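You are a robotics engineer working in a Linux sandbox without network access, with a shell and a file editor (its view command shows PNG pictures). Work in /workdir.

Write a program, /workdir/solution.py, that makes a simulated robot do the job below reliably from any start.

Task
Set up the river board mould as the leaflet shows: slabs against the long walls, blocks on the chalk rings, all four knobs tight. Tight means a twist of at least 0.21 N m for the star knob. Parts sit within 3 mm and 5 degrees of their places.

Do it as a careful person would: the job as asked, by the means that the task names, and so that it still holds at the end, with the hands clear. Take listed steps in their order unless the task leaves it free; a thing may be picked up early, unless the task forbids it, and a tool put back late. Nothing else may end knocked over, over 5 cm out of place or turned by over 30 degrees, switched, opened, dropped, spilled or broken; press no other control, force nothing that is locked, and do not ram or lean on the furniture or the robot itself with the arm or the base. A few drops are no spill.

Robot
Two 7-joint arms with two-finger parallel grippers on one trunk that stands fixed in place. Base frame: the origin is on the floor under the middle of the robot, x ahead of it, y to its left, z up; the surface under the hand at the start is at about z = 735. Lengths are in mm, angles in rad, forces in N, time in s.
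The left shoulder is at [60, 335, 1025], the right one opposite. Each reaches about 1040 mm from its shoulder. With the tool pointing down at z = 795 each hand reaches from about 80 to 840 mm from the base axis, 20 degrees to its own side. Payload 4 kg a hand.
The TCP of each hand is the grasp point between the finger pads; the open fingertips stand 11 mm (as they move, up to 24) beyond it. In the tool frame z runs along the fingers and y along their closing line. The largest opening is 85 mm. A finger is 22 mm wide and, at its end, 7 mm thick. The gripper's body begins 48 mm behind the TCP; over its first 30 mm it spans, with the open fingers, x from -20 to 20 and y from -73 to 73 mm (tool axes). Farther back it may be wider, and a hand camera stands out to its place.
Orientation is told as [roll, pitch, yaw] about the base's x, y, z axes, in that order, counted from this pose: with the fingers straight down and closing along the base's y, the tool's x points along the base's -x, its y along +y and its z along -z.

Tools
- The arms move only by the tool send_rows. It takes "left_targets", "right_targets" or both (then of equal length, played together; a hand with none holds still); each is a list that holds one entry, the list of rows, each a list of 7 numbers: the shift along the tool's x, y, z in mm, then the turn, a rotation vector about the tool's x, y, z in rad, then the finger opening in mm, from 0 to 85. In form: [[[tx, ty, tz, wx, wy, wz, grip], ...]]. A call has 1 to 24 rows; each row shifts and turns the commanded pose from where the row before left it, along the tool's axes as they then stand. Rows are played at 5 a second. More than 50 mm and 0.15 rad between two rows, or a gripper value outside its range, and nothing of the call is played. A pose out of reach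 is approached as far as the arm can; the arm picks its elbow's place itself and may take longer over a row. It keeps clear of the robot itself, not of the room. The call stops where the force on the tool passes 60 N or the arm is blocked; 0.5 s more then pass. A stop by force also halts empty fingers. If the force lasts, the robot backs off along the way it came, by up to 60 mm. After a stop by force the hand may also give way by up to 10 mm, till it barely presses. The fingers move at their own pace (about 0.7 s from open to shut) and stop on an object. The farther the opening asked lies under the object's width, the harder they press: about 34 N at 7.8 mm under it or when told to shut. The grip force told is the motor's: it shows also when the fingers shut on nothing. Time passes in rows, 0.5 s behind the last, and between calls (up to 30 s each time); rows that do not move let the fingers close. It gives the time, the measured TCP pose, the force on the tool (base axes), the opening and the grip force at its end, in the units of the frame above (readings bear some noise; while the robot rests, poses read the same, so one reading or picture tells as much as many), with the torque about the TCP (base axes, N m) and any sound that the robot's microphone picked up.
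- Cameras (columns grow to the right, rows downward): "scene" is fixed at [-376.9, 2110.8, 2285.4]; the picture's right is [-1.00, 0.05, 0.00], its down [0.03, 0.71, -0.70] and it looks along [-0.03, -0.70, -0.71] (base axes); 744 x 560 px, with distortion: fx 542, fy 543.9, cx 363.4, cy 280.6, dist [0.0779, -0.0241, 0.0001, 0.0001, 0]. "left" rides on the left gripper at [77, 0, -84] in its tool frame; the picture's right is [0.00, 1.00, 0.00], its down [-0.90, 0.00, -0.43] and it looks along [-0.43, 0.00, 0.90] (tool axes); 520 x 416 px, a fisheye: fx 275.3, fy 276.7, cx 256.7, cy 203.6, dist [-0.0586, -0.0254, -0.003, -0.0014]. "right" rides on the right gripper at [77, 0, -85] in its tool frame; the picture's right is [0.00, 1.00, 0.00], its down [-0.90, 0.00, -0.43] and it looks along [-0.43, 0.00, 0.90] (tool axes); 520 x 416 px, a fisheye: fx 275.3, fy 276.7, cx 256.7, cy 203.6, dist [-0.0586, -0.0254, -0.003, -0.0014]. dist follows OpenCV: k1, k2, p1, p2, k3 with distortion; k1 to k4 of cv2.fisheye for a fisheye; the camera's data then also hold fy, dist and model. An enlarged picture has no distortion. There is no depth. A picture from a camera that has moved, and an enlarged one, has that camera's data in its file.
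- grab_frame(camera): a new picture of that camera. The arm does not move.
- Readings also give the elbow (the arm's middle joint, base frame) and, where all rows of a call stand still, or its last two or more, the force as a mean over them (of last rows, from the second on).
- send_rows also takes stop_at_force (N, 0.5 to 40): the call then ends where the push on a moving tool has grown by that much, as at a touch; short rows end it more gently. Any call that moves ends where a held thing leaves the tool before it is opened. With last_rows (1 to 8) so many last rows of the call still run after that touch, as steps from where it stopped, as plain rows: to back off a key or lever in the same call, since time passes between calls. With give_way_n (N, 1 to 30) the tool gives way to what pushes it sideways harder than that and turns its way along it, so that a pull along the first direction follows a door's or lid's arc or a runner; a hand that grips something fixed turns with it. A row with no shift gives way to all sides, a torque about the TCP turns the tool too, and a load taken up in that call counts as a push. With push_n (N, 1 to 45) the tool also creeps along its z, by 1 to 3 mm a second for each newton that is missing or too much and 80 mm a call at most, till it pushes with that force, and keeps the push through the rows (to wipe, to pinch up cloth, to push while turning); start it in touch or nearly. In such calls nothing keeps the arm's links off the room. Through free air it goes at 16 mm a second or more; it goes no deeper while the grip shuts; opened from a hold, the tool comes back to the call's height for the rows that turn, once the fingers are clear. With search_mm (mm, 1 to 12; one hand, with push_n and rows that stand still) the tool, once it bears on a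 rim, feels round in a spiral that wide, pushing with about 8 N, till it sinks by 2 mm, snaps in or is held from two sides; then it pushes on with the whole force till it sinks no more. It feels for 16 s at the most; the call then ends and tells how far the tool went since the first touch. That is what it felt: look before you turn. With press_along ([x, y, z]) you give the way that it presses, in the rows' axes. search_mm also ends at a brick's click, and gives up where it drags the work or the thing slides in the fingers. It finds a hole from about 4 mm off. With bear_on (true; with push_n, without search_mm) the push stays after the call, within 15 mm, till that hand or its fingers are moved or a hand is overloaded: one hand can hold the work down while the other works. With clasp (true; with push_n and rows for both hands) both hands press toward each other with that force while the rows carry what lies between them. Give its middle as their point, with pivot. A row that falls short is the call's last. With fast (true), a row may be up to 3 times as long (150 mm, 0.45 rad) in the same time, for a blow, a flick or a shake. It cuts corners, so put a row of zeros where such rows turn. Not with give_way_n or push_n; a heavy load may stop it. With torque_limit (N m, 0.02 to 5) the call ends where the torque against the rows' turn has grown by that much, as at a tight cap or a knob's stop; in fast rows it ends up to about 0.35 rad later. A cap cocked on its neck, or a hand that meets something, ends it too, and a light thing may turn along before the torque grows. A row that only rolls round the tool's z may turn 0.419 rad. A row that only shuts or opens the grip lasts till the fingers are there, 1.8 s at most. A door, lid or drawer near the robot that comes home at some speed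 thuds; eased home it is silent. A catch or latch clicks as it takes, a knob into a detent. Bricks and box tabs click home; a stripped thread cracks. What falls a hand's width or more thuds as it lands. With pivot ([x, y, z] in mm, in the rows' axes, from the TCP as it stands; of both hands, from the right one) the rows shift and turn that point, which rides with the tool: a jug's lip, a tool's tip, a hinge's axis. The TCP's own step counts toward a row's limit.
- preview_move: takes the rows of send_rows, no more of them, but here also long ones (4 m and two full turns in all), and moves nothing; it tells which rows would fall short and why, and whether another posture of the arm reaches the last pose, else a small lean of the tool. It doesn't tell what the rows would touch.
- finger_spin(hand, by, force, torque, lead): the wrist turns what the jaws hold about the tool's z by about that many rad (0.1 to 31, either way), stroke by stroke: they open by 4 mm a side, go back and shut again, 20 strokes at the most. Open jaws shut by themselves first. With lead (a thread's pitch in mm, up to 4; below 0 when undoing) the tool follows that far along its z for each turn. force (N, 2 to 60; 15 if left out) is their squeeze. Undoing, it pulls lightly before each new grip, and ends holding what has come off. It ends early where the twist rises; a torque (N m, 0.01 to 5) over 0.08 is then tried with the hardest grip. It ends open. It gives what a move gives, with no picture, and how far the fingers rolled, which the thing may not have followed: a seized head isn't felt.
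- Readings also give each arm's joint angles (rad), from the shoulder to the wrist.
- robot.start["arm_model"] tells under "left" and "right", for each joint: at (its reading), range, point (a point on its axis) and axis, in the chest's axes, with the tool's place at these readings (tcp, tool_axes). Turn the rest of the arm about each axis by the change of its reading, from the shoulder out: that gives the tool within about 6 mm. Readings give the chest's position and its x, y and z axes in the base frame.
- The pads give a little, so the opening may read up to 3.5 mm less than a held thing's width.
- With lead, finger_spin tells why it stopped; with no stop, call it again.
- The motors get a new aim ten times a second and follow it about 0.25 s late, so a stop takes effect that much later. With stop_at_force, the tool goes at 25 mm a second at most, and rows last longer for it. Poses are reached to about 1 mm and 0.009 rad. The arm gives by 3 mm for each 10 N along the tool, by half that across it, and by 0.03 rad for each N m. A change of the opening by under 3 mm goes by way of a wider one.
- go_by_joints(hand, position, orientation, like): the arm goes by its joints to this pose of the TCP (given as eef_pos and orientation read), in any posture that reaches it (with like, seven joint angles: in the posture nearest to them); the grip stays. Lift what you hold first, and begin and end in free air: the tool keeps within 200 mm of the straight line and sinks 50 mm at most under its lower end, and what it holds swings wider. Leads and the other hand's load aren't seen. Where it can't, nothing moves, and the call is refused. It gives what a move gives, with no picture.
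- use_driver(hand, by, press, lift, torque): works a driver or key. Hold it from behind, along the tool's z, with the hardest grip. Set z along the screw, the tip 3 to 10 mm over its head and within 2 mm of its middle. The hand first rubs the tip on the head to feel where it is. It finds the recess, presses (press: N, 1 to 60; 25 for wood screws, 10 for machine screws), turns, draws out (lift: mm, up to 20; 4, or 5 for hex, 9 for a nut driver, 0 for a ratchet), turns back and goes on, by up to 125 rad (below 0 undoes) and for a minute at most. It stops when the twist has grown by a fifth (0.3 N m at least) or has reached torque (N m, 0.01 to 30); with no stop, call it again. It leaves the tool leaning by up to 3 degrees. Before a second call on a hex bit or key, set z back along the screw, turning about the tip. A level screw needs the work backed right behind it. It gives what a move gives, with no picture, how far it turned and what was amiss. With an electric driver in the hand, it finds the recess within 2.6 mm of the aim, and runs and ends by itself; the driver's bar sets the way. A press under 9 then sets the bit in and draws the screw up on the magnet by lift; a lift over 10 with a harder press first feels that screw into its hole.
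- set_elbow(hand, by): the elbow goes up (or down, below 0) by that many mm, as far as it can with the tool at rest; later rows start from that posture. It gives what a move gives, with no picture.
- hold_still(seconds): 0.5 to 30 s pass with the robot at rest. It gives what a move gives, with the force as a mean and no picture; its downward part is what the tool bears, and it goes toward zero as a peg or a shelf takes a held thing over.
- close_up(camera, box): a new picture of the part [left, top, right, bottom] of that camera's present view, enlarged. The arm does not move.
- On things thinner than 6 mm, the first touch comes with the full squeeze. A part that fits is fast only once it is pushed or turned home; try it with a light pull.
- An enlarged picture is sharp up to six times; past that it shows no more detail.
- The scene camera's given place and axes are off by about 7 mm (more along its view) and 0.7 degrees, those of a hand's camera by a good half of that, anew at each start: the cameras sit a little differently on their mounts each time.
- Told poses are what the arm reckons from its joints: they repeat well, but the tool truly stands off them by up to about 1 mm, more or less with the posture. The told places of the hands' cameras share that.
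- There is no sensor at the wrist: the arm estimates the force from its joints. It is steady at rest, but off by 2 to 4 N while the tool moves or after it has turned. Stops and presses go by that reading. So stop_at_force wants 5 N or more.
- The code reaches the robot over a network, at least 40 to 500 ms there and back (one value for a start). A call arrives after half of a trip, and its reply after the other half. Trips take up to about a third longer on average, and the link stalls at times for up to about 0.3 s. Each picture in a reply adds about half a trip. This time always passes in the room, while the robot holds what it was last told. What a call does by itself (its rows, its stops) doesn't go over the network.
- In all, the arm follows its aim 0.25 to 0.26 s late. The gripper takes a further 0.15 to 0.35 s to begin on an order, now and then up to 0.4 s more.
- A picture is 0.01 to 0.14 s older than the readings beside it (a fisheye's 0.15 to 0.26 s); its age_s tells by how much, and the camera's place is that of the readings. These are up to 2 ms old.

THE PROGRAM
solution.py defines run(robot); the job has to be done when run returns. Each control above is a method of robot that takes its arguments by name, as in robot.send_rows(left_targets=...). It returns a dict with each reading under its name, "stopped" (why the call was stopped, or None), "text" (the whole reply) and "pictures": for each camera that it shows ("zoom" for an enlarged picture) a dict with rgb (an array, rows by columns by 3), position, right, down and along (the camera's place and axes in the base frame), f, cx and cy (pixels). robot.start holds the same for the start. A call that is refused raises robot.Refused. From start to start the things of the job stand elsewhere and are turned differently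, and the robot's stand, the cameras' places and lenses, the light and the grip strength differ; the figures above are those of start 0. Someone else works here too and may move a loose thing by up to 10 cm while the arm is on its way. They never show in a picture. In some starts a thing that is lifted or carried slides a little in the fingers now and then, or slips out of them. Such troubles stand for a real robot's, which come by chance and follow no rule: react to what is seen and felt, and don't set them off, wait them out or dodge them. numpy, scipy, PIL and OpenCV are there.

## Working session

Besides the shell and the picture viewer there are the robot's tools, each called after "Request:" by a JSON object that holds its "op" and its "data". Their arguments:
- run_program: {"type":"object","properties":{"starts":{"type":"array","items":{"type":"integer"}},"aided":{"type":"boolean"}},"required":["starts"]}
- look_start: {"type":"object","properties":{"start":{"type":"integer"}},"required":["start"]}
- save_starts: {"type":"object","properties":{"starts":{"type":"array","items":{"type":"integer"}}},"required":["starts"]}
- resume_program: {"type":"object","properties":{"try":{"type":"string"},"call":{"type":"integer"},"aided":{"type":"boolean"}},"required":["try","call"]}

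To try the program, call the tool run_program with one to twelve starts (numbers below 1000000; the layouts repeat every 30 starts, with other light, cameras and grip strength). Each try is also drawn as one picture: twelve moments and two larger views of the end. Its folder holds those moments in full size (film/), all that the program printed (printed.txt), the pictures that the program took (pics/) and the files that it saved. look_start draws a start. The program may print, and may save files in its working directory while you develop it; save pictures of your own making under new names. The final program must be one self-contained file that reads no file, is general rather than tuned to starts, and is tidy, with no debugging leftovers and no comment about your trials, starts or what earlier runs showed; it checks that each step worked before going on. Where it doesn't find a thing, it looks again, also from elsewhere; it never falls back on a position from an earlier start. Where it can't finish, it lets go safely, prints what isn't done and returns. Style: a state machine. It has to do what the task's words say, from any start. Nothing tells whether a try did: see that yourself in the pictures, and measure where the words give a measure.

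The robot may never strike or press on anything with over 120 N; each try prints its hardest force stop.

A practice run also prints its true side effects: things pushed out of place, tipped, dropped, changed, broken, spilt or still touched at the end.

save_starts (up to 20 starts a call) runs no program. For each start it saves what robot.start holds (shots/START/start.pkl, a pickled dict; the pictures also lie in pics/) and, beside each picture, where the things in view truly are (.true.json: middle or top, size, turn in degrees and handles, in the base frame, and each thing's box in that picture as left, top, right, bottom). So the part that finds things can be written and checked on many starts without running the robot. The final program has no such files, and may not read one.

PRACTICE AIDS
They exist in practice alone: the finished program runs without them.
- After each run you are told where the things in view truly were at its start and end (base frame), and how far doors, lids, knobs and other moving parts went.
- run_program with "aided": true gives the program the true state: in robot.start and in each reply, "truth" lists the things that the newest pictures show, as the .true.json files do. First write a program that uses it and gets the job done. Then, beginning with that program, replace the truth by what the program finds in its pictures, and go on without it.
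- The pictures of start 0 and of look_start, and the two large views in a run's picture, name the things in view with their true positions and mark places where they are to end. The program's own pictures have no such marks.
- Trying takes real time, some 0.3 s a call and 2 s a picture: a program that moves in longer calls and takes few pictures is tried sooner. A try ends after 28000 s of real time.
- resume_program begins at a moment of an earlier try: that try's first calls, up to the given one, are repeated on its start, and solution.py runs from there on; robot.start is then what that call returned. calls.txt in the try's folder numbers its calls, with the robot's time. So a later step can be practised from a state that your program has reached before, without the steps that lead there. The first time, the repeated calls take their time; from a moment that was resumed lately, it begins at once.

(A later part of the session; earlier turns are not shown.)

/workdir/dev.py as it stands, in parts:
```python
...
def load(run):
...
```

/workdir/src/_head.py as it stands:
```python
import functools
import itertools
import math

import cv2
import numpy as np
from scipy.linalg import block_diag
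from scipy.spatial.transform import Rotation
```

```bash
cd /workdir && cat src/e_find.py src/f_arm.py
```

```text
# ---------------------------------------------------------------- finding things in pictures

class Chart:
    """A level grid over a part of the table, onto which pictures are laid."""

    def __init__(self, views, low, high, cell):
        self.views, self.cell = views, cell
        self.xy = np.stack(np.meshgrid(np.arange(low[0], high[0], cell), np.arange(low[1], high[1], cell),
                                       indexing="ij"), -1)

    def layers(self, images, z, slant=1.35):
        """The images as they fall on the level z, and where each of them tells something."""
        points = np.dstack([self.xy, np.full(self.xy.shape[:2], z)])
        layers, seen = [], []
        for view, image in zip(self.views, images):
            pixels = view.pixels(points)
            layers.append(view.sample(pixels, image))
            seen.append(view.shows(pixels) & (np.linalg.norm(self.xy - view.eye[:2], axis=2) < slant * (view.eye[2] - z)))
        return np.array(layers), np.array(seen)

    def coloured(self, colour, z):
        """How well the pictures agree that something of this colour lies at the level z."""
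        return agreed(*self.layers([colour(*view.tint) for view in self.views], z))

    def stencil(self, length, width, yaw, band):
        """A turned rectangle (with no width, a disc) and the band round it, each summing to one."""
        reach = math.ceil((math.hypot(length, width) / 2 + 1.5 * band) / self.cell)
        offsets = np.moveaxis(np.mgrid[-reach:reach + 1, -reach:reach + 1], 0, -1) * self.cell @ about(EZ, yaw)[:2, :2]
        out = (np.abs(offsets) - [length / 2, width / 2]).max(2) if width else np.linalg.norm(offsets, axis=2) - length / 2
        inside = np.clip(0.5 - out / self.cell, 0, 1)
        around = np.clip(0.5 - (out - band) / self.cell, 0, 1) - inside
        return np.float32(inside / inside.sum()), np.float32(around / around.sum())

    def peaks(self, score, least, apart):
        """The cells where the score is highest within a distance, best first."""
        tops = (score > least) & (score >= cv2.dilate(score, np.ones([2 * round(apart / self.cell) + 1] * 2, np.uint8)))
        return sorted(map(tuple, np.argwhere(tops)), key=lambda cell: -score[cell])

    def patches(self, image, length, width, least, band=8.0):
        """Where a patch of this size stands out in the image: score, place and yaw, best first."""
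        yaws = np.arange(0, 180, math.degrees(min(0.1, 12 / length))) if width else [0.0]
        scores = np.array([spread_over(image, np.subtract(*self.stencil(length, width, yaw, band))) for yaw in yaws])
        score, best = scores.max(0), scores.argmax(0)
        return [(score[cell], self.xy[cell], yaws[best[cell]]) for cell in self.peaks(score, least, 12)]


def agreed(layers, seen):
    count = seen.sum(0)
    mean = (layers * seen).sum(0) / np.maximum(count, 1)
    return np.float32((mean + np.where(seen, layers, 1).min(0) * (count > 0)) / 2)


def spread_over(image, stencil):
    return cv2.filter2D(np.float32(image), -1, stencil, borderType=cv2.BORDER_CONSTANT)


def spot_plate(views):
    """The pose of the white plate on the wooden board, roughly, or None."""
    chart = Chart(views, (150, -550), (950, 550), 5.0)
    warmth = [np.log((view.rgb[..., 0] + 10) / (view.rgb[..., 2] + 10)) for view in views]
    layers, seen = chart.layers(warmth, PLATE_Z, 3.0)
    layers -= np.array([np.percentile(layer[where], 30) for layer, where in zip(layers, seen)])[:, None, None]
    share = seen / np.maximum(seen.sum(0), 1)
    white = (np.exp(-(layers / 0.17) ** 2) * share).sum(0) + 0.6 * ~seen.any(0)
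    wood = (np.exp(-((layers - 0.42) / 0.2) ** 2) * share).sum(0)
    best, pose = 0.12, None
    for yaw in np.arange(-90, 90, 3.0):
        inside, around = chart.stencil(170, 310, yaw, 20)
        score = spread_over(white, inside) ** 3 * spread_over(wood, around)
        cell = np.unravel_index(score.argmax(), score.shape)
        if score[cell] > best:
            best, pose = score[cell], frame([*chart.xy[cell], PLATE_Z], about(EZ, yaw)) @ frame(-PLATE_MIDDLE)
    return pose


def calibrate(arm, plate, views):
    """Set the arm's camera mount and white balance from views of the plate. Gives the plate's pose and the fit."""
    fits = []
    for shift in ((0, 0, 0), (0, 12, 0), (0, -12, 0), (10, 0, 0), (-10, 0, 0)):
        arm.mount = arm.told_mount
        pose, _ = fit_mount(arm, rim(PLATE_OUTLINE, 0, 1, 8, sign=-1), plate @ frame(shift), views, (12, 10, 8, 6, 4, 3, 2))
        fits.append((*fit_mount(arm, plate_edges(), pose, views, (2, 1.5, 1.5, 1, 1, 1)), arm.mount))
        if fits[-1][1] > 0.85:
            break
    pose, quality, arm.mount = max(fits, key=lambda fit: fit[1])
    arm.white = white_of(views, pose)
    return pose, quality


def white_of(views, plate):
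    """The colour that the white plate has in these views."""
    points = carry(plate, [[x, y, 0] for x in range(-50, 51, 10) for y in range(-120, 121, 10)])
    colours = np.vstack([view.sample(view.pixels(points))[view.shows(view.pixels(points))] for view in views])
    colours = colours[colours.max(1) <= max(245, np.percentile(colours.max(1), 10))]
    return np.median(colours / colours.mean(1, keepdims=True), 0)


def best_views(views, place, count=5):
    """The views that show a place from nearest and most steeply."""
    showing = [view for view in views if view.shows(view.pixels(place[None]))[0]]
    return sorted(showing, key=lambda view: size(view.eye - place) ** 2 / (view.eye[2] - place[2]))[:count]


def colour_match(kind, pose, views, blockers=()):
    """The share of a part's upper side that has its colour in the views."""
    points = carry(pose, kind.cloud[::len(kind.cloud) // 150] * 0.75)
    shares = []
    for view in views:
        pixels = view.pixels(points)
        clear = view.shows(pixels) & ~hidden_by(blockers, view.eye, points)
        shares.append(kind.colour(*view.sample(pixels[clear], np.dstack(view.tint)).T))
    shares = np.concatenate(shares + [[]])
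    return float(shares.mean()) if len(shares) else 0.0


def bar_guesses(chart):
    """Poses of bars from pairs of dark holes in bright grey."""
    levels = np.arange(TABLE_Z + 10, PLATE_Z + 16, 6.0)
    around = chart.stencil(13, 0, 0, 3)[1]
    ring = np.uint8(around > around.max() / 2)
    scores = []
    for z in levels:
        light, seen = chart.layers([cv2.GaussianBlur(view.tint[2], (0, 0), 1) for view in chart.views], z, 1.0)
        contrast = np.array([np.clip(1 - (layer + 0.1) / (cv2.erode(layer, ring) + 0.1), 0, 1) for layer in light])
        scores.append(agreed(contrast, seen) * ramp(spread_over(chart.coloured(is_grey, z), around), 0.4, 0.8))
    score, best = np.max(scores, 0), np.argmax(scores, 0)
    holes = [(score[cell], np.r_[chart.xy[cell], levels[best[cell]]]) for cell in chart.peaks(score, 0.1, 8)[:30]]
    pairs = [(min(s, t), a, b) for (s, a), (t, b) in itertools.combinations(holes, 2) if abs(size(a - b) - 2 * STUD_X) < 7]
    return [frame((a + b) / 2 - BAR.height / 2 * EZ, swing(unit((a - b) * [1, 1, 0]), a - b) @ about(EZ, heading(a - b)))
            for _, a, b in sorted(pairs, key=lambda pair: -pair[0])[:6]]


def guesses(kind, chart):
    """Rough poses at which an upright part of this kind may lie, best first."""
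    if kind is BAR:
        return bar_guesses(chart)
    found = []
    length, width = (kind.length - 2, 0) if kind.round else (kind.length, min(kind.width, 42))
    for floor in (BOARD_Z, TABLE_Z + 3):
        image = chart.coloured(kind.colour, floor + kind.height - (4 if kind.round else 0))
        found += [(score, frame([*xy, floor + kind.height / 2], about(EZ, yaw)))
                  for score, xy, yaw in chart.patches(image, length, width, 0.15 if kind is KNOB else 0.3)[:KIT[kind] + 4]]
    poses = []
    for _, pose in sorted(found, key=lambda entry: -entry[0]):
        if all(size(pose[:2, 3] - other[:2, 3]) > 14 for other in poses):
            poses.append(pose)
    return poses


def best_fit(kind, starts, views, blockers, reach=6.0, play=(8.0, 10.0)):
    """Fit a part from several first guesses. Gives the best pose and how well edges and colour agree with it."""
    prior = stiffness(*play)
    rough = [fit_pose(kind.edges, start, views, reach * np.array([1, 0.7, 0.45, 0.3]), prior, blockers) for start in starts]
    rough.sort(key=lambda fit: -fit[1] * (0.3 + colour_match(kind, fit[0], views, blockers)))
    fine = [fit_pose(kind.edges, pose, views, (1.5, 1.0, 1.0), prior, blockers) for pose, _ in rough[:3]]
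    rated = [(pose, edges * ramp(colour_match(kind, pose, views, blockers), 0.2, 0.6)) for pose, edges in fine]
    pose, rating = max(rated, key=lambda fit: fit[1])
    if kind is LONG_WALL:
        grooves = kind.edges[(np.abs(np.abs(kind.edges[:, 0]) - GROOVE_Y) < 7.1) & (kind.edges[:, 1] > 2)]
        pose = max(spun(pose, 0, 180), key=lambda way: fit_pose(grooves, way, views, (1.0,), stiffness(0.1, 0.01))[1])
    return pose, rating


def spun(pose, *angles):
    return [pose @ frame(rot=about(EZ, angle)) for angle in angles]


def upright_starts(kind, guess):
    return spun(guess, *{SLAB: (0, 180), KNOB: (0, 20, 40)}.get(kind, (0,)))


def regions(chart, image, least_area):
    """The enclosing rectangles (pose, length, width) of the large connected regions of an image, largest first."""
    mask = cv2.morphologyEx(np.uint8(image > 0.4), cv2.MORPH_OPEN, np.ones((3, 3), np.uint8))
    outlines = cv2.findContours(mask, cv2.RETR_EXTERNAL, cv2.CHAIN_APPROX_NONE)[0]
    found = []
    for outline in sorted(outlines, key=cv2.contourArea, reverse=True):
        if cv2.contourArea(outline) * chart.cell ** 2 > least_area:
            middle, sides, yaw = cv2.minAreaRect(np.float32(chart.xy[outline[:, 0, 1], outline[:, 0, 0]]))
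            found.append((frame([*middle, 0], about(EZ, yaw)), *sides))
    return found


def slide_onto(edges, starts, views, reach):
    """Fit a level outline from several first guesses. Gives the best pose and the share of edges found."""
    prior = stiffness([50, 50, 0.05], [0.01, 0.01, 20])
    return max((fit_pose(edges, start, views, reach * np.array([1, 0.7, 0.5, 0.3, 0.2, 0.12]), prior)
                for start in starts), key=lambda fit: fit[1])


# ---------------------------------------------------------------- the arms

UPPER_ARM, FOREARM, HAND_LENGTH = 421.0, 314.0, 309.5


class Setback(Exception):
    """A step did not go as planned."""


class Arm:
    """One arm with its gripper and camera. It keeps both the measured pose (tool) and the commanded one (aim)."""

    def __init__(self, robot, side):
        self.robot, self.side, self.sign = robot, side, 1 if side == "left" else -1
        self.shoulder = np.array([60.0, 330.0 * self.sign, 1025.0])
        self.read(robot.start)
        self.aim, self.opening = self.tool, min(85.0, self.gap)
        picture = robot.start["pictures"][side]
        self.lens = {k: v for k, v in picture.items() if k != "rgb"}
        self.mount = self.told_mount = inverse(self.tool) @ told_camera(picture)
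        self.white = np.ones(3)

    def read(self, reply):
        rot = Rotation.from_euler("xyz", reply[self.side + "_orientation"]).as_matrix()
        self.tool = frame(reply[self.side + "_eef_pos"], rot @ TOOL_DOWN)
        self.gap = reply[self.side + "_finger_gap"]
        self.force = np.array(reply[self.side + "_force"])
        self.elbow = np.array(reply[self.side + "_elbow"])
        self.roll = reply[self.side + "_joint angles"][6]
        self.stopped, self.report = reply.get("stopped"), reply.get("text", "")

    def to_wrist(self, pose):
        return pose[:3, 3] - HAND_LENGTH * pose[:3, 2] - self.shoulder

    def strain(self, pose):
        """How near the joints come to their ends at a pose, with the elbow up: 0 at ease, infinite out of reach."""
        x, y, z = self.to_wrist(pose)
        span = math.hypot(x, y, z)
        if not 255 < span < 731:
            return math.inf
        rise = math.asin(z / span)
        upper = rise + math.acos((span ** 2 + UPPER_ARM ** 2 - FOREARM ** 2) / (2 * span * UPPER_ARM))
        lower = rise - math.acos((span ** 2 + FOREARM ** 2 - UPPER_ARM ** 2) / (2 * span * FOREARM))
        ahead, left = np.array([[x, y, 0], [-y, x, 0]]) / math.hypot(x, y)
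        forearm = math.cos(lower) * ahead + math.sin(lower) * EZ
        along = forearm @ pose[:3, :3]
        folded = (math.sin(lower) * ahead - math.cos(lower) * EZ) @ pose[:3, 2]
        roll = abs(math.atan2(along[1], along[0]))
        margins = ((731 - span) / 30, (span - 255) / 30, (1.53 - upper) / 0.2, (folded - 0.15) / 0.25,
                   (1.95 - math.acos(np.clip(along[2], -1, 1))) / 0.25, (2.88 - roll) / 0.7)
        return math.inf if min(margins) < 0 else sum(2 * max(0, 1 - margin) ** 2 for margin in margins)

    def rows_along(self, poses, openings):
        steps = [inverse(a) @ b for a, b in zip([self.aim] + poses, poses)]
        return [[*np.round(step[:3, 3], 4).tolist(), *np.round(turn_of(step[:3, :3]), 6).tolist(), float(opening)]
                for step, opening in zip(steps, openings)]

    def play(self, poses, openings=None, **options):
        """Run through the poses, a row each. False if the arm was stopped on the way."""
        openings = openings or [self.opening] * len(poses)
        for first in range(0, len(poses), 24):
            batch, grips = poses[first:first + 24], openings[first:first + 24]
            self.read(self.robot.send_rows(**{self.side + "_targets": [self.rows_along(batch, grips)]}, **options))
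            self.opening = grips[-1]
            if "out of reach" in self.report:
                self.aim = self.tool
                raise Setback("a pose was out of reach")
            if "push_n" in options or "now the measured one" in self.report:
                self.aim = self.tool
            else:
                self.aim = nearest_on([self.aim] + batch, self.tool) if self.stopped else batch[-1]
            if self.stopped:
                return False
        return True

    def unwound(self, pose, near=None):
        """A pose as a yaw and a lean; the yaw is counted on the turn that the wrist allows, or near a given one."""
        yaw = heading(-swing(pose[:3, 2], -EZ) @ pose[:3, 0])
        near = self.middle_yaw(pose) if near is None else near
        return near + wrapped(yaw - near), turn_of((about(EZ, yaw) @ TOOL_DOWN).T @ pose[:3, :3])

    def middle_yaw(self, pose):
        return heading(self.to_wrist(pose)) + 180.0 * self.sign

    def path(self, goals, step):
        """Poses along straight lines through the goals, eased at each of them."""
        poses = [self.aim]
        yaw_a, lean_a = self.unwound(self.aim, self.middle_yaw(self.aim) - self.sign * math.degrees(self.roll))
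        for goal in goals:
            start, (yaw_b, lean_b) = poses[-1][:3, 3], self.unwound(goal, yaw_a)
            if abs(yaw_b - yaw_a) > 10:
                yaw_b = self.unwound(goal)[0]
            swept = math.radians(abs(yaw_b - yaw_a)) + size(lean_b - lean_a)
            count = int(max(size(goal[:3, 3] - start) / step, swept / 0.146)) + 1
            speeds = np.r_[0.5, np.ones(count - 1), 0.5] if count > 1 or step > 20 else np.ones(1)
            poses += [frame(start + u * (goal[:3, 3] - start),
                            about(EZ, yaw_a + u * (yaw_b - yaw_a)) @ TOOL_DOWN @ turn(lean_a + u * (lean_b - lean_a)))
                      for u in np.cumsum(speeds) / speeds.sum()]
            yaw_a, lean_a = yaw_b, lean_b
        return poses[1:]

    def move(self, *goals, step=46.0, rest=0, **options):
        poses = self.path(goals, step)
        return self.play(poses + poses[-1:] * rest, **options)

    def go(self, *goals, **options):
        """A move through free air, which nothing should stop."""
        if not self.move(*goals, **options):
            raise Setback("the arm was stopped on its way")

    def sink(self, *stages, force=10.0):
        """Go straight down in stages of (distance, step) until a touch. True if nothing was touched."""
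        steps = [distance / count for distance, step in stages if distance > 0
                 for count in [math.ceil(distance / step)] for _ in range(count)]
        return self.play([shifted(self.aim, -depth * EZ) for depth in np.cumsum(steps)], stop_at_force=force)

    def press(self, poses, force, **options):
        """Run through the poses while pressing straight down."""
        return self.play(poses, push_n=force, press_along=(-self.aim[2, :3]).round(4).tolist(), **options)

    def grip(self, opening, rest=0):
        self.opening = float(np.clip(opening, 0, 85))
        return self.play([self.aim] * (1 + rest))

    def raise_elbow(self):
        """Bring the elbow back on top if it has drifted to a side."""
        sideways = unit(np.cross(EZ, self.to_wrist(self.tool)))
        if abs((self.elbow - self.shoulder) @ sideways) > 140:
            self.read(self.robot.set_elbow(hand=self.side, by=200))
            self.aim = self.tool

    def look(self, at=None, radius=None):
        """A new picture, enlarged round a place where that shows it better."""
        if at is not None:
            point = carry(inverse(self.tool @ self.mount), at)
            middle, half = project(self.lens, point), max(44.0, self.lens["f"] * math.atan2(radius, size(point)))
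            low, high = np.maximum(middle - half, 0), np.minimum(middle + half, (520, 416))
            if half < 150 and (high - low).min() > half:
                reply = self.robot.close_up(camera=self.side, box=[int(v) for v in (*low, *high)])
                return View(reply["pictures"]["zoom"], self)
        return View(self.robot.grab_frame(camera=self.side)["pictures"][self.side], self)


def nearest_on(poses, tool):
    """The pose on a path that comes nearest to the tool's."""
    best = (math.inf, tool)
    for a, b in zip(poses, poses[1:]):
        way = np.r_[b[:3, 3] - a[:3, 3], 100 * turn_of(b[:3, :3] @ a[:3, :3].T)]
        gone = np.r_[tool[:3, 3] - a[:3, 3], 100 * turn_of(tool[:3, :3] @ a[:3, :3].T)]
        part = way * np.clip(gone @ way / (way @ way + 1e-9), 0, 1)
        if size(gone - part) < best[0]:
            best = (size(gone - part), frame(a[:3, 3] + part[:3], turn(part[3:] / 100) @ a[:3, :3]))
    return best[1]
```

```bash
cd /workdir && cat src/g_bench.py dev.py trace.py t8.py; cat solution.py | tail -80
```

```text
# ---------------------------------------------------------------- what stands on the table

class Part:
    """One part of the kit. Its slot is None as long as it lies loose."""

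    def __init__(self, kind, pose):
        self.kind, self.pose, self.slot = kind, pose, None

    @property
    def place(self):
        return self.pose[:3, 3]

    @property
    def tilt(self):
        return angle_between(self.pose[:3, 2], EZ)


class Relief:
    """The height of all that stands on the table, on a millimetre grid, also widened by 1 to 7 mm."""

    CORNER, SHAPE = np.array([50, -850]), (1100, 1700)

    def __init__(self, patches, clouds):
        heights = np.full(self.SHAPE, TABLE_Z * 10, np.uint16)
        for outline in sorted(patches, key=lambda outline: outline[0, 2]):
            cv2.fillConvexPoly(heights, np.int32(np.round(outline[:, :2] - self.CORNER)[:, ::-1]), int(outline[0, 2] * 10))
        for cloud in clouds:
            np.maximum.at(heights, self.cells(cloud), np.uint16(cloud[:, 2] * 10))
        self.widened = [cv2.morphologyEx(heights, cv2.MORPH_CLOSE, np.ones((3, 3), np.uint8))]
        for margin in range(7):
            shape = cv2.MORPH_RECT if margin % 2 else cv2.MORPH_CROSS
            self.widened.append(cv2.dilate(self.widened[-1], cv2.getStructuringElement(shape, (3, 3))))

    def cells(self, points):
        return tuple(np.clip(np.round(points[:, :2] - self.CORNER).astype(int), 0, np.subtract(self.SHAPE, 1)).T)

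    def under(self, points, margin=0):
        return self.widened[margin][self.cells(points)] / 10

    def room(self, tool, gap):
        """How many mm the gripper could be off to a side at this pose before it meets something; -1 if it does."""
        points = carry(tool, gripper_points(round(gap)))
        points = points[points[:, 2] - 0.8 < self.under(points, 7)]
        for margin in range(8):
            if (points[:, 2] - 0.8 < self.under(points, margin)).any():
                return margin - 1
        return 7


class Bench:
    """The plate, the board under it, the parts, and the other things that the hands must keep clear of."""

    def __init__(self, plate):
        self.plate, self.board, self.parts, self.clutter = plate, None, [], []

    def loose(self, kind):
        return [part for part in self.parts if part.kind is kind and part.slot is None]

    def blockers(self, *without):
        return [placed([part.kind.box], part.pose)[0] for part in self.parts if part not in without]

    def relief(self, *without):
        patches = [outline_at(self.plate, PLATE_OUTLINE), outline_at(self.board, BOARD_OUTLINE)]
        patches += [outline_at(self.plate, circle(3, x, y, 8), STUD_HEIGHT) for x, y in STUDS]
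        patches += [outline_at(self.plate, rectangle(112 + 0.5 * z, 450, -230, 190), z - 24) for z in range(0, 300, 10)]
        return Relief(patches + self.clutter, [carry(part.pose, part.kind.cloud) for part in self.parts if part not in without])

    def move_plate(self, pose):
        for part in self.parts:
            if part.slot:
                part.pose = pose @ inverse(self.plate) @ part.pose
        self.plate = pose

    def measure_plate(self, views, held=None):
        """Fit the plate, with the walls that are on it, anew. False if it is not where it was."""
        walls = [part for part in self.parts if part.slot and part.kind is LONG_WALL]
        edges = np.vstack([plate_edges()] + [moved_edges(LONG_WALL.edges, wall.slot.pose, 0.3) for wall in walls])
        blockers = self.blockers(held) + ([] if held is None else placed([(held.kind.box[0], held.kind.box[1] + 2)], held.pose))
        near = fit_pose(edges, self.plate, views, (1.5, 1.0, 1.0), stiffness([0.5, 0.5, 0.01], [0.01, 0.01, 0.3]), blockers)
        far = fit_pose(edges, self.plate, views, (8, 6, 4, 2.5, 1.5, 1.0), stiffness([8, 8, 0.01], [0.01, 0.01, 4]), blockers)
        pose, quality = far if far[1] > near[1] + 0.05 else near
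        if quality > 0.4:
            self.move_plate(pose)
        return quality > 0.4

    def map_surroundings(self, views):
        """Find the board, and the large blue things beside it: cloths, one of them in a tub."""
        chart = Chart(views, self.plate[:2, 3] - (330, 700), self.plate[:2, 3] + (330, 700), 4.0)
        layers, seen = chart.layers([is_pine(*view.tint) for view in views], BOARD_Z)
        wood = cv2.morphologyEx(np.float32((layers * seen).sum(0) / np.maximum(seen.sum(0), 1) > 0.4),
                                cv2.MORPH_CLOSE, np.ones((19, 19), np.uint8))
        boards = regions(chart, wood, 1e5)
        if not boards:
            raise Setback("the board was not found")
        pose, length, width = boards[0]
        start = shifted(spun(pose, 90 if length > width else 0)[0], BOARD_Z * EZ)
        self.board = slide_onto(rim(BOARD_OUTLINE, 0, 1, 10), [start], views, 8)[0]
        self.clutter = []
        for pose, length, width in regions(chart, chart.coloured(is_blue, CLOTH_Z), 5000):
            starts = [frame([*(pose[:2, 3] + shift), TUB_Z], about(EZ, heading(self.board[:3, 0]) + yaw))
                      for shift in itertools.product((-24, 0, 24), repeat=2) for yaw in (0, 90)]
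            tub, quality = slide_onto(tub_edges(), starts, best_views(views, shifted(pose, TUB_Z * EZ)[:3, 3] * [1, 0.8, 1], 4), 14)
            self.clutter.append(outline_at(tub, tub_outline(TUB_LENGTH + 2, TUB_WIDTH + 2), 2) if quality > 0.45 else
                                outline_at(pose, rectangle(-length / 2, length / 2, -width / 2, width / 2), CLOTH_Z))

    def is_free(self, kind, pose):
        """Whether a part could lie here: not in the clutter, on the leaflet or inside another part."""
        x, y, _ = carry(inverse(self.plate), pose[:3, 3])
        if x > 112 and -230 < y < 190 or not TABLE_Z < pose[2, 3] < PLATE_Z + 80:
            return False
        if any(cv2.pointPolygonTest(np.float32(outline[:, :2]), tuple(pose[:2, 3]), True) > -10 for outline in self.clutter):
            return False
        points = carry(pose, kind.cloud[::len(kind.cloud) // 150] * 0.7)
        return all((np.abs(carry(inverse(middle), points)) < half + 1).all(1).mean() < 0.15 for middle, half in self.blockers())

    def find(self, kind, chart):
        """Add the parts of a kind that are missing, as far as the chart's views show them."""
        found = []
        for guess in guesses(kind, chart):
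            if self.is_free(kind, guess):
                found.append(fit_lying(kind, guess, best_views(chart.views, guess[:3, 3]), self.blockers()))
        for pose, rating in sorted(found, key=lambda fit: -fit[1]):
            if self.missing(kind) and rating > (0.3 if kind.round else 0.45) and self.is_free(kind, pose):
                self.parts.append(Part(kind, pose))

    def missing(self, kind):
        return KIT[kind] - sum(part.kind is kind for part in self.parts)


def outline_at(pose, outline, z=0.0):
    return np.c_[carry(pose, np.c_[outline, np.zeros(len(outline))])[:, :2], np.full(len(outline), pose[2, 3] + z)]


def moved_edges(edges, pose, weight):
    turned = (edges[:, :15].reshape(-1, 5, 3) @ pose[:3, :3].T).reshape(-1, 15)
    return np.hstack([turned[:, :3] + pose[:3, 3], turned[:, 3:], edges[:, 15:] * [1, 1, weight]])


def fit_lying(kind, guess, views, blockers):
    """Fit a part flat on the board or on the table, or else in whatever way it leans."""
    flats = [frame([*guess[:2, 3], floor + kind.height / 2], about(EZ, heading(guess[:3, 0]))) for floor in (BOARD_Z, TABLE_Z)]
    starts = [start for flat in flats if abs(flat[2, 3] - guess[2, 3]) < 14 for start in upright_starts(kind, flat)]
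    free = best_fit(kind, upright_starts(kind, guess), views, blockers)
    flat = best_fit(kind, starts, views, blockers, play=FLAT_PLAY) if starts else (guess, 0.0)
    return flat if flat[1] > free[1] - (0.2 if kind.round else 0.12) else free


FLAT_PLAY = ([8.0, 8.0, 0.02], [0.02, 0.02, 10.0])


import pickle,glob,sys,types,json
_src=''.join(open(f).read() for f in ['/workdir/src/_head.py']+sorted(glob.glob('/workdir/src/[a-z]*.py')))
exec(compile(_src,'solution','exec'),globals())
from sheet import sheet
np.set_printoptions(precision=2,suppress=True,linewidth=200)
def load(run):
    L=pickle.load(open(run+'/log.pkl','rb'));arms={};V=[]
    for l in L:
        if l['hand'] not in arms:
            tm=l.get('told_mount')
            if tm is None: tm=inverse(frame(*l['pose']))@told_camera(l['cam'])
            arms[l['hand']]=types.SimpleNamespace(told_mount=tm,mount=tm.copy(),side=l['hand'])
        a=arms[l['hand']];a.gap=l['gap'];v=View(l['cam'],a);v.tag=l['tag'];v.log=l;V.append(v)
    return V,arms
def draw(view,items,k=2,blockers=()):
    im=cv2.resize(np.array(view.log['cam']['rgb']),None,fx=k,fy=k,interpolation=cv2.INTER_CUBIC)
    for e,p in items:
        _,X,_,_=visible_edges(view,e,p,blockers)
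        for u in (view.pixels(X)+.5)*k-.5: cv2.circle(im,tuple(np.round(u*8).astype(int).tolist()),8,(0,255,255),-1,cv2.LINE_AA,3)
    return im
def plane(view,T,u0,u1,v0,v1,res,step=10):
    U,W=np.meshgrid(np.arange(u0,u1,res),np.arange(v1,v0,-res))
    im=view.sample(view.pixels(carry(T,np.stack([U,W,0*U],-1)))).clip(0,255)
    im=(255*(im/255)**.7).astype(np.uint8).copy()
    for v in np.arange(np.ceil(v0/step)*step,v1,step):
        cv2.putText(im,str(int(v)),(0,int((v1-v)/res)),0,.35,(255,0,255),1)
        for u in np.arange(np.ceil(u0/step)*step,u1,step): cv2.circle(im,(int(round((u-u0)/res)),int(round((v1-v)/res))),1,(0,255,255),-1)
    for u in np.arange(np.ceil(u0/step)*step,u1,step): cv2.putText(im,str(int(u)),(int((u-u0)/res)-8,10),0,.35,(255,0,255),1)
    return im
def pz(p): return f"{p[:3,3]} yaw {heading(p[:3,0]):.2f} up {p[:3,2]*100}"
if 'gripper_boxes' not in globals():
    def gripper_boxes(gap): return [box_between([-12,s*gap/2,-30],[12,s*(gap/2+9),24]) for s in(1,-1)]+[box_between([-20,s*gap/2,-80],[20,s*75,-12]) for s in(1,-1)]+[box_between([-38,-40,-150],[38,40,-60])]
def load_start(s):
    d=pickle.load(open(f'/workdir/shots/{s}/start.pkl','rb'));V=[]
    for h in ('left','right'):
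        tool=frame(d[h+'_eef_pos'],Rotation.from_euler('xyz',d[h+'_orientation']).as_matrix()@TOOL_DOWN)
        tm=inverse(tool)@told_camera(d['pictures'][h]);a=types.SimpleNamespace(told_mount=tm,mount=tm.copy(),side=h,gap=d[h+'_finger_gap'])
        v=View(d['pictures'][h],a);v.log=dict(cam=d['pictures'][h]);V.append(v)
    return V
def truth(s):
    th={}
    for c in ('scene','left','right'):
        for t in json.load(open(f'/workdir/shots/{s%30}/pics/000_{c}.true.json'))['things']: th[(t['name'],tuple(t['centre']))]=t
    return [th[k] for k in sorted(th)]
def records(run):
    out=[]
    with open(f'/workdir/runs/{run}/log.pks','rb') as f:
        while True:
            try: out.append(pickle.load(f))
            except Exception: return out
def loadv(run,told=False):
    arms={};V=[]
    for l in records(run):
        if l['kind']!='view': continue
        a=arms.setdefault(l['hand'],types.SimpleNamespace(told_mount=l['told_mount'],side=l['hand']))
        a.mount=l['told_mount'].copy() if told else l['mount'];a.gap=l['gap'];v=View(l['cam'],a);v.tag=l['tag'];v.log=l;v.number=len(V);V.append(v)
    return V,arms
def lab(im,t): return cv2.putText(np.ascontiguousarray(np.clip(im,0,255).astype(np.uint8)),str(t),(5,22),0,.7,(255,0,255),2)


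# ---- development tracing
import pickle, time
np.set_printoptions(precision=2, suppress=True, linewidth=220)
_OUT = open('out.txt', 'w'); _LOG = open('log.pks', 'wb'); _N = [0, 0]
def say(*a): print(*a, file=_OUT, flush=True)
def pz(p): return 'None' if p is None else f"{p[:3,3]} yaw {heading(p[:3,0]):.1f} up {p[:3,2]*100}"
def dump(kind, **kw): pickle.dump(dict(kind=kind, call=_N[0], **kw), _LOG); _LOG.flush()
import sys
def _who():
    f = sys._getframe(2); n = []
    while f and len(n) < 3:
        if f.f_code.co_name not in ('play', 'move', 'wait', '_read', 'read', '_vinit', 'look', '<listcomp>'): n.append(f.f_code.co_name)
        f = f.f_back
    return '<'.join(n)
_read0 = Arm.read
def _read(s, r):
    _read0(s, r); h = s.side
    extra = [l for l in r.get('text', '').split('\n') if l and not l.startswith(('time', 'left_', 'right_', 'chest', 'left joints', 'right joints'))]
    say(' #%d' % _N[0], r['time'], _who(), h[0], r[h+'_eef_pos'], r[h+'_orientation'], 'F', r[h+'_force'], 'M', r[h+'_moment'], 'gap', r[h+'_finger_gap'], r[h+'_grasp_force'], 'q', np.array(r[h+'_joint angles']), 'E', np.array(r[h+'_elbow']).round(), r.get('stopped') or '', ' | '.join(extra)[:330] if _N[0] else '')
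Arm.read = _read
_vinit0 = View.__init__
def _vinit(s, picture, arm):
    _vinit0(s, picture, arm); s.number = _N[1]; _N[1] += 1
    dump('view', cam=picture, hand=arm.side, gap=arm.gap, told_mount=arm.told_mount, mount=arm.mount, tag=_who())
    say(' view', s.number, _who(), arm.side[0], picture.get('model', 'zoom'))
View.__init__ = _vinit
class _Robot:
    def __init__(s, r): s.r = r; s.start = r.start; s.Refused = r.Refused
    def __getattr__(s, n):
        def f(**kw):
            _N[0] += 1
            return getattr(s.r, n)(**kw)
        return f
_run0 = run
def run(robot):
    t = time.time()
    try: _run0(_Robot(robot))
    except BaseException:
        import traceback; say(traceback.format_exc()); print(traceback.format_exc()[-300:])
    print('real %.0f-%.0f cpu %.0f calls %d pics %d' % (t % 1e5, time.time() % 1e5, time.process_time(), _N[0], _N[1]))
from dev import *
import time
RUNS=['009_start1','009_start19','009_start27']+['010_start%d'%s for s in (0,2,8,9,11,13,25)]
for run in RUNS[int(sys.argv[1]):int(sys.argv[2])]:
    V,arms=loadv(run,True);p0=spot_plate(V[:2]);o=[]
    for h,a in arms.items():
        S=[v for v in V if v.arm is a and v.tool[2,3]<950]
        F=[v for v in S if 'model' in v.lens and v.lens['model']=='fisheye']
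        p1,q1=calibrate(a,p0,F);m1=a.mount;p,q=calibrate(a,p0,S);d=inverse(a.mount)@m1
        o+=[h[0],round(q1,2),round(q,2),d[:3,3],np.degrees(turn_of(d[:3,:3])),(p1-p)[:2,3]]
    for v in V: v.clear=v.clear_pixels()
    t=time.time();B=Bench(p);B.map_surroundings([v for v in V if v.lens.get('model')=='fisheye'])
    print(run[4:],*o,'board',(B.board-p)[:2,3].round(),[(c.mean(0)-p[:3,3]).round() for c in B.clutter],round(time.time()-t))
                return View(reply["pictures"]["zoom"], self)
        return View(self.robot.grab_frame(camera=self.side)["pictures"][self.side], self)


def nearest_on(poses, tool):
    """The pose on a path that comes nearest to the tool's."""
    best = (math.inf, tool)
    for a, b in zip(poses, poses[1:]):
        way = np.r_[b[:3, 3] - a[:3, 3], 100 * turn_of(b[:3, :3] @ a[:3, :3].T)]
        gone = np.r_[tool[:3, 3] - a[:3, 3], 100 * turn_of(tool[:3, :3] @ a[:3, :3].T)]
        part = way * np.clip(gone @ way / (way @ way + 1e-9), 0, 1)
        if size(gone - part) < best[0]:
            best = (size(gone - part), frame(a[:3, 3] + part[:3], turn(part[3:] / 100) @ a[:3, :3]))
    return best[1]


def run(robot):
    arms=[Arm(robot,s) for s in('left','right')]
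    V=[View(robot.start['pictures'][a.side],a) for a in arms]
    p,q=spot_plate(V);c=p[:3,3]*[1,1,0];say(pz(p),q)
    L,R=arms
    def park(a): a.move(pointing_down([480,470*a.sign,1000],90*a.sign))
    def byj(a,P,like):
        o=Rotation.from_matrix(P[:3,:3]@TOOL_DOWN).as_euler('xyz')
        try: a.read(robot.go_by_joints(hand=a.side,position=P[:3,3].tolist(),orientation=o.tolist(),like=like));a.aim=a.tool
        except robot.Refused as e: say('refused',e)
    for a in arms:
        q=list(a.reply[a.side+'_joint angles']);q[6]=1.5
        byj(a,pointing_down([480,470*a.sign,1000],90*a.sign),q)
    for a in arms[::-1]:
        s=a.sign
        for x,y,z,yaw in [(400,300,900,90),(330,300,880,90),(330,300,880,180),(330,300,880,270),(600,300,900,270),(600,300,900,90),(600,0,900,90),(600,0,900,0),(600,0,900,180),(600,0,900,280),(600,0,900,0),(260,0,880,0),(260,0,880,90),(500,-100,900,90)]:
            a.move(pointing_down([x,y*s,z],yaw*s))
        a.read(robot.set_elbow(hand=a.side,by=100));a.wait(10)
        for g in (pointing_down([800,0,900],90*s),pointing_down([500,0,900],90*s)):
            d=inverse(a.aim)@g
            r=robot.preview_move(**{a.side+'_targets':[[[*d[:3,3],*turn_of(d[:3,:3]),85]]]});say({k:v for k,v in r.items() if k!='pictures'})
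        park(a)


# ---- development tracing
import pickle, time
np.set_printoptions(precision=2, suppress=True, linewidth=220)
_OUT = open('out.txt', 'w'); _LOG = open('log.pks', 'wb'); _N = [0, 0]
def say(*a): print(*a, file=_OUT, flush=True)
def pz(p): return 'None' if p is None else f"{p[:3,3]} yaw {heading(p[:3,0]):.1f} up {p[:3,2]*100}"
def dump(kind, **kw): pickle.dump(dict(kind=kind, call=_N[0], **kw), _LOG); _LOG.flush()
import sys
def _who():
    f = sys._getframe(2); n = []
    while f and len(n) < 3:
        if f.f_code.co_name not in ('play', 'move', 'wait', '_read', 'read', '_vinit', 'look', '<listcomp>'): n.append(f.f_code.co_name)
        f = f.f_back
    return '<'.join(n)
_read0 = Arm.read
def _read(s, r):
    _read0(s, r); h = s.side
    extra = [l for l in r.get('text', '').split('\n') if l and not l.startswith(('time', 'left_', 'right_', 'chest', 'left joints', 'right joints'))]
    say(' #%d' % _N[0], r['time'], _who(), h[0], r[h+'_eef_pos'], r[h+'_orientation'], 'F', r[h+'_force'], 'M', r[h+'_moment'], 'gap', r[h+'_finger_gap'], r[h+'_grasp_force'], 'q', np.array(r[h+'_joint angles']), 'E', np.array(r[h+'_elbow']).round(), r.get('stopped') or '', ' | '.join(extra)[:330] if _N[0] else '')
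Arm.read = _read
_vinit0 = View.__init__
def _vinit(s, picture, arm):
    _vinit0(s, picture, arm); s.number = _N[1]; _N[1] += 1
    dump('view', cam=picture, hand=arm.side, gap=arm.gap, told_mount=arm.told_mount, mount=arm.mount, tag=_who())
    say(' view', s.number, _who(), arm.side[0], picture.get('model', 'zoom'))
View.__init__ = _vinit
class _Robot:
    def __init__(s, r): s.r = r; s.start = r.start; s.Refused = r.Refused
    def __getattr__(s, n):
        def f(**kw):
            _N[0] += 1
            return getattr(s.r, n)(**kw)
        return f
_run0 = run
def run(robot):
    t = time.time()
    try: _run0(_Robot(robot))
    except BaseException:
        import traceback; say(traceback.format_exc()); print(traceback.format_exc()[-300:])
    print('real %.0f-%.0f cpu %.0f calls %d pics %d' % (t % 1e5, time.time() % 1e5, time.process_time(), _N[0], _N[1]))
```

View /workdir/start0/pics/000_left.png

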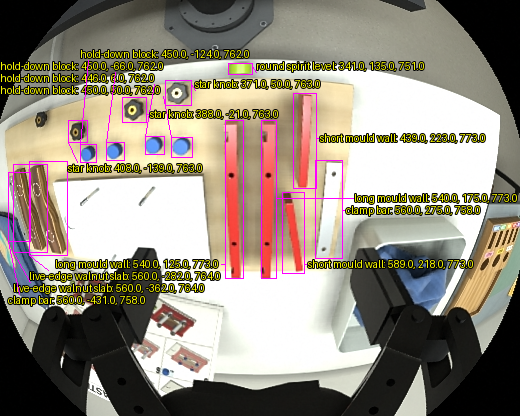

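```bash
cd /workdir && head -c 5500 lay.txt; echo; cat lay.py; python -c "
import json
print(json.dumps(json.load(open('shots/2/pics/000_left.true.json')))[:2500])"; cat x3.py x4.py; cat runs/007_start5/calls.txt | head -5; ls runs/007_start5
```

```text
== 0 [431.4, 159.1, 1061.9] [411.8, -206.5, 1078.1] [-0.2, -0.0, 1024.8]
   clamp bar [560.0, -431.0, 758.0] [172.0, 24.0, 10.0] 0.0 0 [753.0, 763.0] 
   clamp bar [560.0, 275.0, 758.0] [172.0, 24.0, 10.0] 0.0 0 [753.0, 763.0] 
   hold-down block [446.0, 6.0, 762.0] [24.0, 24.0, 18.0] 48.0 0 [753.0, 770.0] 
   hold-down block [450.0, -124.0, 762.0] [24.0, 24.0, 18.0] -90.0 0 [753.0, 770.0] 
   hold-down block [450.0, -66.0, 762.0] [24.0, 24.0, 18.0] -90.0 0 [753.0, 770.0] 
   hold-down block [450.0, 50.0, 762.0] [24.0, 24.0, 18.0] -90.0 0 [753.0, 770.0] 
   live-edge walnut slab [560.0, -362.0, 764.0] [200.0, 48.0, 22.0] 0.0 0 [753.0, 775.0] 
   live-edge walnut slab [560.0, -282.0, 764.0] [200.0, 48.0, 22.0] 0.0 0 [753.0, 775.0] 
   long mould wall [540.0, 125.0, 773.0] [250.0, 16.0, 40.0] -180.0 0 [753.0, 793.0] 
   long mould wall [540.0, 175.0, 773.0] [250.0, 16.0, 40.0] -180.0 0 [753.0, 793.0] 
   round spirit level [341.0, 135.0, 751.0] [32.0, 32.0, 15.0] -90.0 90 [732.0, 770.0] 
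   short mould wall [439.0, 223.0, 773.0] [128.0, 12.0, 40.0] 0.0 0 [753.0, 793.0] 
   short mould wall [589.0, 218.0, 773.0] [128.0, 12.0, 40.0] 12.0 0 [753.0, 793.0] 
   star knob [371.0, 50.0, 763.0] [32.0, 28.0, 20.0] 37.0 0 [753.0, 773.0] 
   star knob [388.0, -21.0, 763.0] [32.0, 28.0, 20.0] -90.0 0 [753.0, 773.0] 
   star knob [408.0, -139.0, 763.0] [32.0, 28.0, 20.0] 176.0 0 [753.0, 773.0] 
== 1 [517.4, 166.2, 1030.6] [477.7, -259.0, 1045.6] [0.2, -0.1, 1024.9]
   clamp bar [510.0, -381.0, 758.0] [172.0, 24.0, 10.0] 0.0 0 [753.0, 763.0] 
   clamp bar [552.0, 331.0, 758.0] [172.0, 24.0, 10.0] 161.0 0 [753.0, 763.0] 
   hold-down block [374.0, -15.0, 762.0] [24.0, 24.0, 18.0] -1.0 0 [753.0, 770.0] 
   hold-down block [400.0, -74.0, 762.0] [24.0, 24.0, 18.0] -90.0 0 [753.0, 770.0] 
   hold-down block [400.0, 42.0, 762.0] [24.0, 24.0, 18.0] -90.0 0 [753.0, 770.0] 
   hold-down block [402.0, 116.0, 762.0] [24.0, 24.0, 18.0] -39.0 0 [753.0, 770.0] 
   live-edge walnut slab [510.0, -312.0, 764.0] [200.0, 48.0, 22.0] 0.0 0 [753.0, 775.0] 
   live-edge walnut slab [510.0, -232.0, 764.0] [200.0, 48.0, 22.0] 0.0 0 [753.0, 775.0] 
   long mould wall [490.0, 175.0, 773.0] [250.0, 16.0, 40.0] -180.0 0 [753.0, 793.0] 
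   long mould wall [490.0, 225.0, 773.0] [250.0, 16.0, 40.0] -180.0 0 [753.0, 793.0] 
   round spirit level [348.0, -173.0, 760.0] [32.0, 32.0, 15.0] 32.0 0 [753.0, 768.0] 
   short mould wall [360.0, 334.0, 773.0] [128.0, 12.0, 40.0] -96.0 0 [753.0, 793.0] 
   short mould wall [551.0, 273.0, 773.0] [128.0, 12.0, 40.0] 0.0 0 [753.0, 793.0] 
   star knob [289.0, 1.0, 749.0] [32.0, 28.0, 20.0] 110.0 90 [728.0, 770.0] 
   star knob [313.0, -45.0, 763.0] [32.0, 28.0, 20.0] 76.0 0 [753.0, 773.0] 
   star knob [317.0, 134.0, 763.0] [32.0, 28.0, 20.0] 66.0 0 [753.0, 773.0] 
== 2 [485.8, 243.8, 1010.4] [510.7, -185.7, 1001.0] [0.0, 0.1, 1024.8]
   clamp bar [527.0, -428.0, 753.0] [172.0, 24.0, 10.0] -49.0 10 [735.0, 771.0] 
   clamp bar [610.0, 325.0, 758.0] [172.0, 24.0, 10.0] 0.0 0 [753.0, 763.0] 
   hold-down block [467.0, 137.0, 762.0] [24.0, 24.0, 18.0] 82.0 0 [753.0, 770.0] 
   hold-down block [480.0, 71.0, 762.0] [24.0, 24.0, 18.0] -6.0 0 [753.0, 770.0] 
   hold-down block [500.0, -16.0, 762.0] [24.0, 24.0, 18.0] -90.0 0 [753.0, 770.0] 
   hold-down block [506.0, -62.0, 762.0] [24.0, 24.0, 18.0] -69.0 0 [753.0, 770.0] 
   live-edge walnut slab [610.0, -312.0, 764.0] [200.0, 48.0, 22.0] 0.0 0 [753.0, 775.0] 
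   live-edge walnut slab [610.0, -232.0, 764.0] [200.0, 48.0, 22.0] 0.0 0 [753.0, 775.0] 
   long mould wall [548.0, 188.0, 773.0] [250.0, 16.0, 40.0] 1.0 0 [753.0, 793.0] 
   long mould wall [590.0, 225.0, 773.0] [250.0, 16.0, 40.0] 180.0 0 [753.0, 793.0] 
   round spirit level [436.0, -213.0, 760.0] [32.0, 32.0, 15.0] 143.0 0 [753.0, 768.0] 
   short mould wall [481.0, 311.0, 773.0] [128.0, 12.0, 40.0] 101.0 0 [753.0, 793.0] 
   short mould wall [651.0, 273.0, 773.0] [128.0, 12.0, 40.0] 0.0 0 [753.0, 793.0] 
   star knob [384.0, 150.0, 749.0] [32.0, 28.0, 20.0] -91.0 90 [728.0, 770.0] 
   star knob [415.0, 16.0, 763.0] [32.0, 28.0, 20.0] -9.0 0 [753.0, 773.0] 
   star knob [438.0, -37.0, 763.0] [32.0, 28.0, 20.0] -90.0 0 [753.0, 773.0] 
== 3 [427.1, 170.6, 1058.6] [493.0, -228.8, 1004.6] [-0.1, 0.1, 1024.9]
   clamp bar [510.0, -381.0, 758.0] [172.0, 24.0, 10.0] 0.0 0 [753.0, 763.0] 
   clamp bar [510.0, 325.0, 758.0] [172.0, 24.0, 10.0] 0.0 0 [753.0, 763.0] 
   hold-down block [400.0, -74.0, 762.0] [24.0, 24.0, 18.0] -90.0 0 [753.0, 770.0] 
   hold-down block [400.0, -16.0, 762.0] [24.0, 24.0, 18.0] -90.0 0 [753.0, 770.0] 
   hold-down block [400.0, 42.0, 762.0] [24.0, 24.0, 18.0] -90.0 0 [753.0, 770.0] 
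   hold-down block [400.0, 100.0, 762.0] [24.0, 24.0, 18.0] -90.0 0 [753.0, 770.0] 
   live-edge walnut slab [510.0, -312.0, 764.0] [200.0, 48.0, 22.0] 0.0 0 [753.0, 775.0] 
   live-edge walnut slab [510.0, -232.0, 764.0] [200.0, 48.0, 22.0] 0.0 0 [753.0, 775.0] 
   long mould wall [490.0, 175.0, 773.0] [250.0, 16.0, 40.0] -180.0 0 [753.0, 793.0] 
   long mould wall [490.0, 225.0, 773.0] [250.0, 16.0, 40.0] -180.0 0 [753.0, 793.0] 
   round spirit level [373.0, -205.0, 760.0] [32.0, 32.0, 15.0] 32.0 0 [753.0, 768.0] 
   short mould wall [389.0, 273.0, 773.0] [128.0, 12.0, 40.0] 0.0 0 [753.0, 793.0] 
   short mould wall [650.0, 285.0, 770.0] [128.0, 12.0, 40.0] -179.0 14 [735.0, 805.0] 
   star knob [325.0, 117.0, 763.0] [32.0, 28.0, 20.0] 179.0 0 [753.0, 773.0] 
   star knob [338.0, -37.0, 763.0] [32.0, 
import json,pickle,sys,numpy as np
from PIL import Image
for s in range(int(sys.argv[1]),int(sys.argv[2])):
    th={}
    for c in ('scene','left','right'):
        for t in json.load(open(f'shots/{s}/pics/000_{c}.true.json'))['things']:
            th[(t['name'],tuple(t['centre']))]=t
    d=pickle.load(open(f'shots/{s}/start.pkl','rb'))
    print('==',s,d['left_eef_pos'],d['right_eef_pos'],d['chest position'])
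    for k in sorted(th):
        t=th[k]; print('  ',t['name'],t['centre'],t['size'],t['yaw'],t['tilt'],t['foot_top_z'], {a:b for a,b in t.items() if a not in('name','centre','size','yaw','tilt','foot_top_z','box')} or '')
{"time_s": 0.0, "things": [{"name": "long mould wall", "centre": [548.0, 188.0, 773.0], "size": [250.0, 16.0, 40.0], "yaw": 1.0, "tilt": 0, "foot_top_z": [753.0, 793.0], "box": [195, 95, 228, 282]}, {"name": "short mould wall", "centre": [481.0, 311.0, 773.0], "size": [128.0, 12.0, 40.0], "yaw": 101.0, "tilt": 0, "foot_top_z": [753.0, 793.0], "box": [261, 127, 370, 167]}, {"name": "live-edge walnut slab", "centre": [610.0, -232.0, 764.0], "size": [200.0, 48.0, 22.0], "yaw": 0.0, "tilt": 0, "foot_top_z": [753.0, 775.0], "box": [8, 173, 48, 270]}, {"name": "clamp bar", "centre": [610.0, 325.0, 758.0], "size": [172.0, 24.0, 10.0], "yaw": 0.0, "tilt": 0, "foot_top_z": [753.0, 763.0], "box": [300, 174, 329, 280]}, {"name": "long mould wall", "centre": [590.0, 225.0, 773.0], "size": [250.0, 16.0, 40.0], "yaw": 180.0, "tilt": 0, "foot_top_z": [753.0, 793.0], "box": [233, 129, 250, 303]}, {"name": "short mould wall", "centre": [651.0, 273.0, 773.0], "size": [128.0, 12.0, 40.0], "yaw": 0.0, "tilt": 0, "foot_top_z": [753.0, 793.0], "box": [270, 217, 285, 303]}, {"name": "live-edge walnut slab", "centre": [610.0, -312.0, 764.0], "size": [200.0, 48.0, 22.0], "yaw": 0.0, "tilt": 0, "foot_top_z": [753.0, 775.0], "box": [-3, 176, 30, 264]}, {"name": "clamp bar", "centre": [527.0, -428.0, 753.0], "size": [172.0, 24.0, 10.0], "yaw": -49.0, "tilt": 10, "foot_top_z": [735.0, 771.0], "box": [-11, 162, -4, 210]}, {"name": "hold-down block", "centre": [467.0, 137.0, 762.0], "size": [24.0, 24.0, 18.0], "yaw": 82.0, "tilt": 0, "foot_top_z": [753.0, 770.0], "box": [160, 122, 182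, 145]}, {"name": "hold-down block", "centre": [480.0, 71.0, 762.0], "size": [24.0, 24.0, 18.0], "yaw": -6.0, "tilt": 0, "foot_top_z": [753.0, 770.0], "box": [117, 136, 138, 158]}, {"name": "hold-down block", "centre": [500.0, -16.0, 762.0], "size": [24.0, 24.0, 18.0], "yaw": -90.0, "tilt": 0, "foot_top_z": [753.0, 770.0], "box": [73, 155, 92, 174]}, {"name": "hold-down block", "centre": [506.0, -62.0, 762.0], "size": [24.0, 24.0, 18.0], "yaw": -69.0, "tilt": 0, "foot_top_z": [753.0, 770.0], "box": [56, 161, 71, 180]}, {"name": "round spirit level", "centre": [436.0, -213.0, 760.0], "size": [32.0, 32.0, 15.0], "yaw": 143.0, "tilt": 0, "foot_top_z": [753.0, 768.0], "box": [8, 130, 23, 153]}, {"name": "star knob", "centre": [384.0, 150.0, 749.0], "size": [32.0, 28.0, 20.0], "yaw": -91.0, "tilt": 90, "foot_top_z": [728.0, 770.0], "box": [167, 58, 196, 77]}, {"name": "star knob", "centre": [415.0, 16.0, 763.0],
def run(robot):
    l,r=A(robot,'left'),A(robot,'right');t0=time.time()
    cx,cy=530,-5
    r.go([450,-330,1000],0)
    box=[150,0,370,300]
    l.pick([490,175,790],0,16,'long');l.put([cx-68,cy,805],90,68,30,'long',box);l.up()
    l.pick([490,225,790],180,16,'long');l.put([cx+68,cy,805],90,68,30,'long',box);l.up()
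    l.pick([389,273,790],0,12,'short');l.put([cx,cy+108,805],0,46,26,'short',box);l.up()
    l.pick([551,273,790],0,12,'short');l.put([cx,cy-108,805],0,46,26,'short',box);l.up()
    l.go([450,300,1000],10)
    # slab: straight edge at y=-255, bulge at +12 along x
    r.pick([522,-231,783],0,48,'slab');r.put([cx-60+11+24,cy-12,798],-90,46,54,'slab',box);r.up();r.pic('after')
    r.go([cx+15,cy-12,850],-90,g=0);r.go([cx+15,cy-12,798],-90,step=10,stop_at_force=8)
    r.go([cx-10,cy-12,798],-90,step=2,stop_at_force=8,tag='PUSH');r.by([4,0,0]);r.up();r.pic('after')
    r.pick([522,-311,783],-180,48,'slab');r.put([cx+60-10-24,cy+12,798],-90,46,53,'slab',box);r.up();r.pic('after')
    r.go([cx-2,cy+12,850],-90,g=0);r.go([cx-2,cy+12,798],-90,step=10,stop_at_force=8)
    r.go([cx+10,cy+12,798],-90,step=2,stop_at_force=8,tag='PUSH');r.by([-4,0,0]);r.up();r.pic('after')
    for p,q in (((386,-152),(-42,-55)),((396,-87),(42,-55)),((386,25),(-42,55)),((411,130),(42,55))):
        r.pick([*p,781],0,24,'block');r.put([cx+q[0],cy+q[1],818],0,10,34,'block',[190,130,330,290]);r.up()
    r.pick([510,-381,779],0,24,'bar');r.put([cx,cy-55,834],0,28,36,'bar',box);r.up()
    r.go([450,-330,1000],0)
    l.pick([510,325,779],0,24,'bar');l.put([cx,cy+55,834],0,28,36,'bar',box);l.up()
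    l.go([450,300,1000],10);r.go([560,0,950],0,g=85,rest=3);r.pic('after')
    say(time.time()-t0)
def run(robot):
    l,r=A(robot,'left'),A(robot,'right');t0=time.time()
    r.pick([338,-103,785],0,28,'knob')
    r.go([461.5,-60,900],0);r.go([461.5,-60,870],0,rest=5);r.pic('knob hover',box=[190,130,330,290])
    r.go([461.5,-60,850],0,step=3,stop_at_force=6,tag='touch');r.hold(.5);r.pic('knob on',box=[190,130,330,290])
    say(time.time()-t0)
    for by in (3.14,31,31,31):
        r.read(robot.finger_spin(hand='right',by=by,force=15,torque=0.3,lead=1.0));r.aim=r.tool.copy();r.show('spin');say(time.time()-t0)
        r.pic('knob spun',box=[190,130,330,290])
    say(r.r['text'])
1 1.2 s send_rows
2 3.4 s send_rows
3 5.0 s send_rows
4 5.1 s grab_frame
5 8.0 s send_rows
calls.txt
film
film.png
log.pkl
out.txt
pics
printed.txt
solution.py
```

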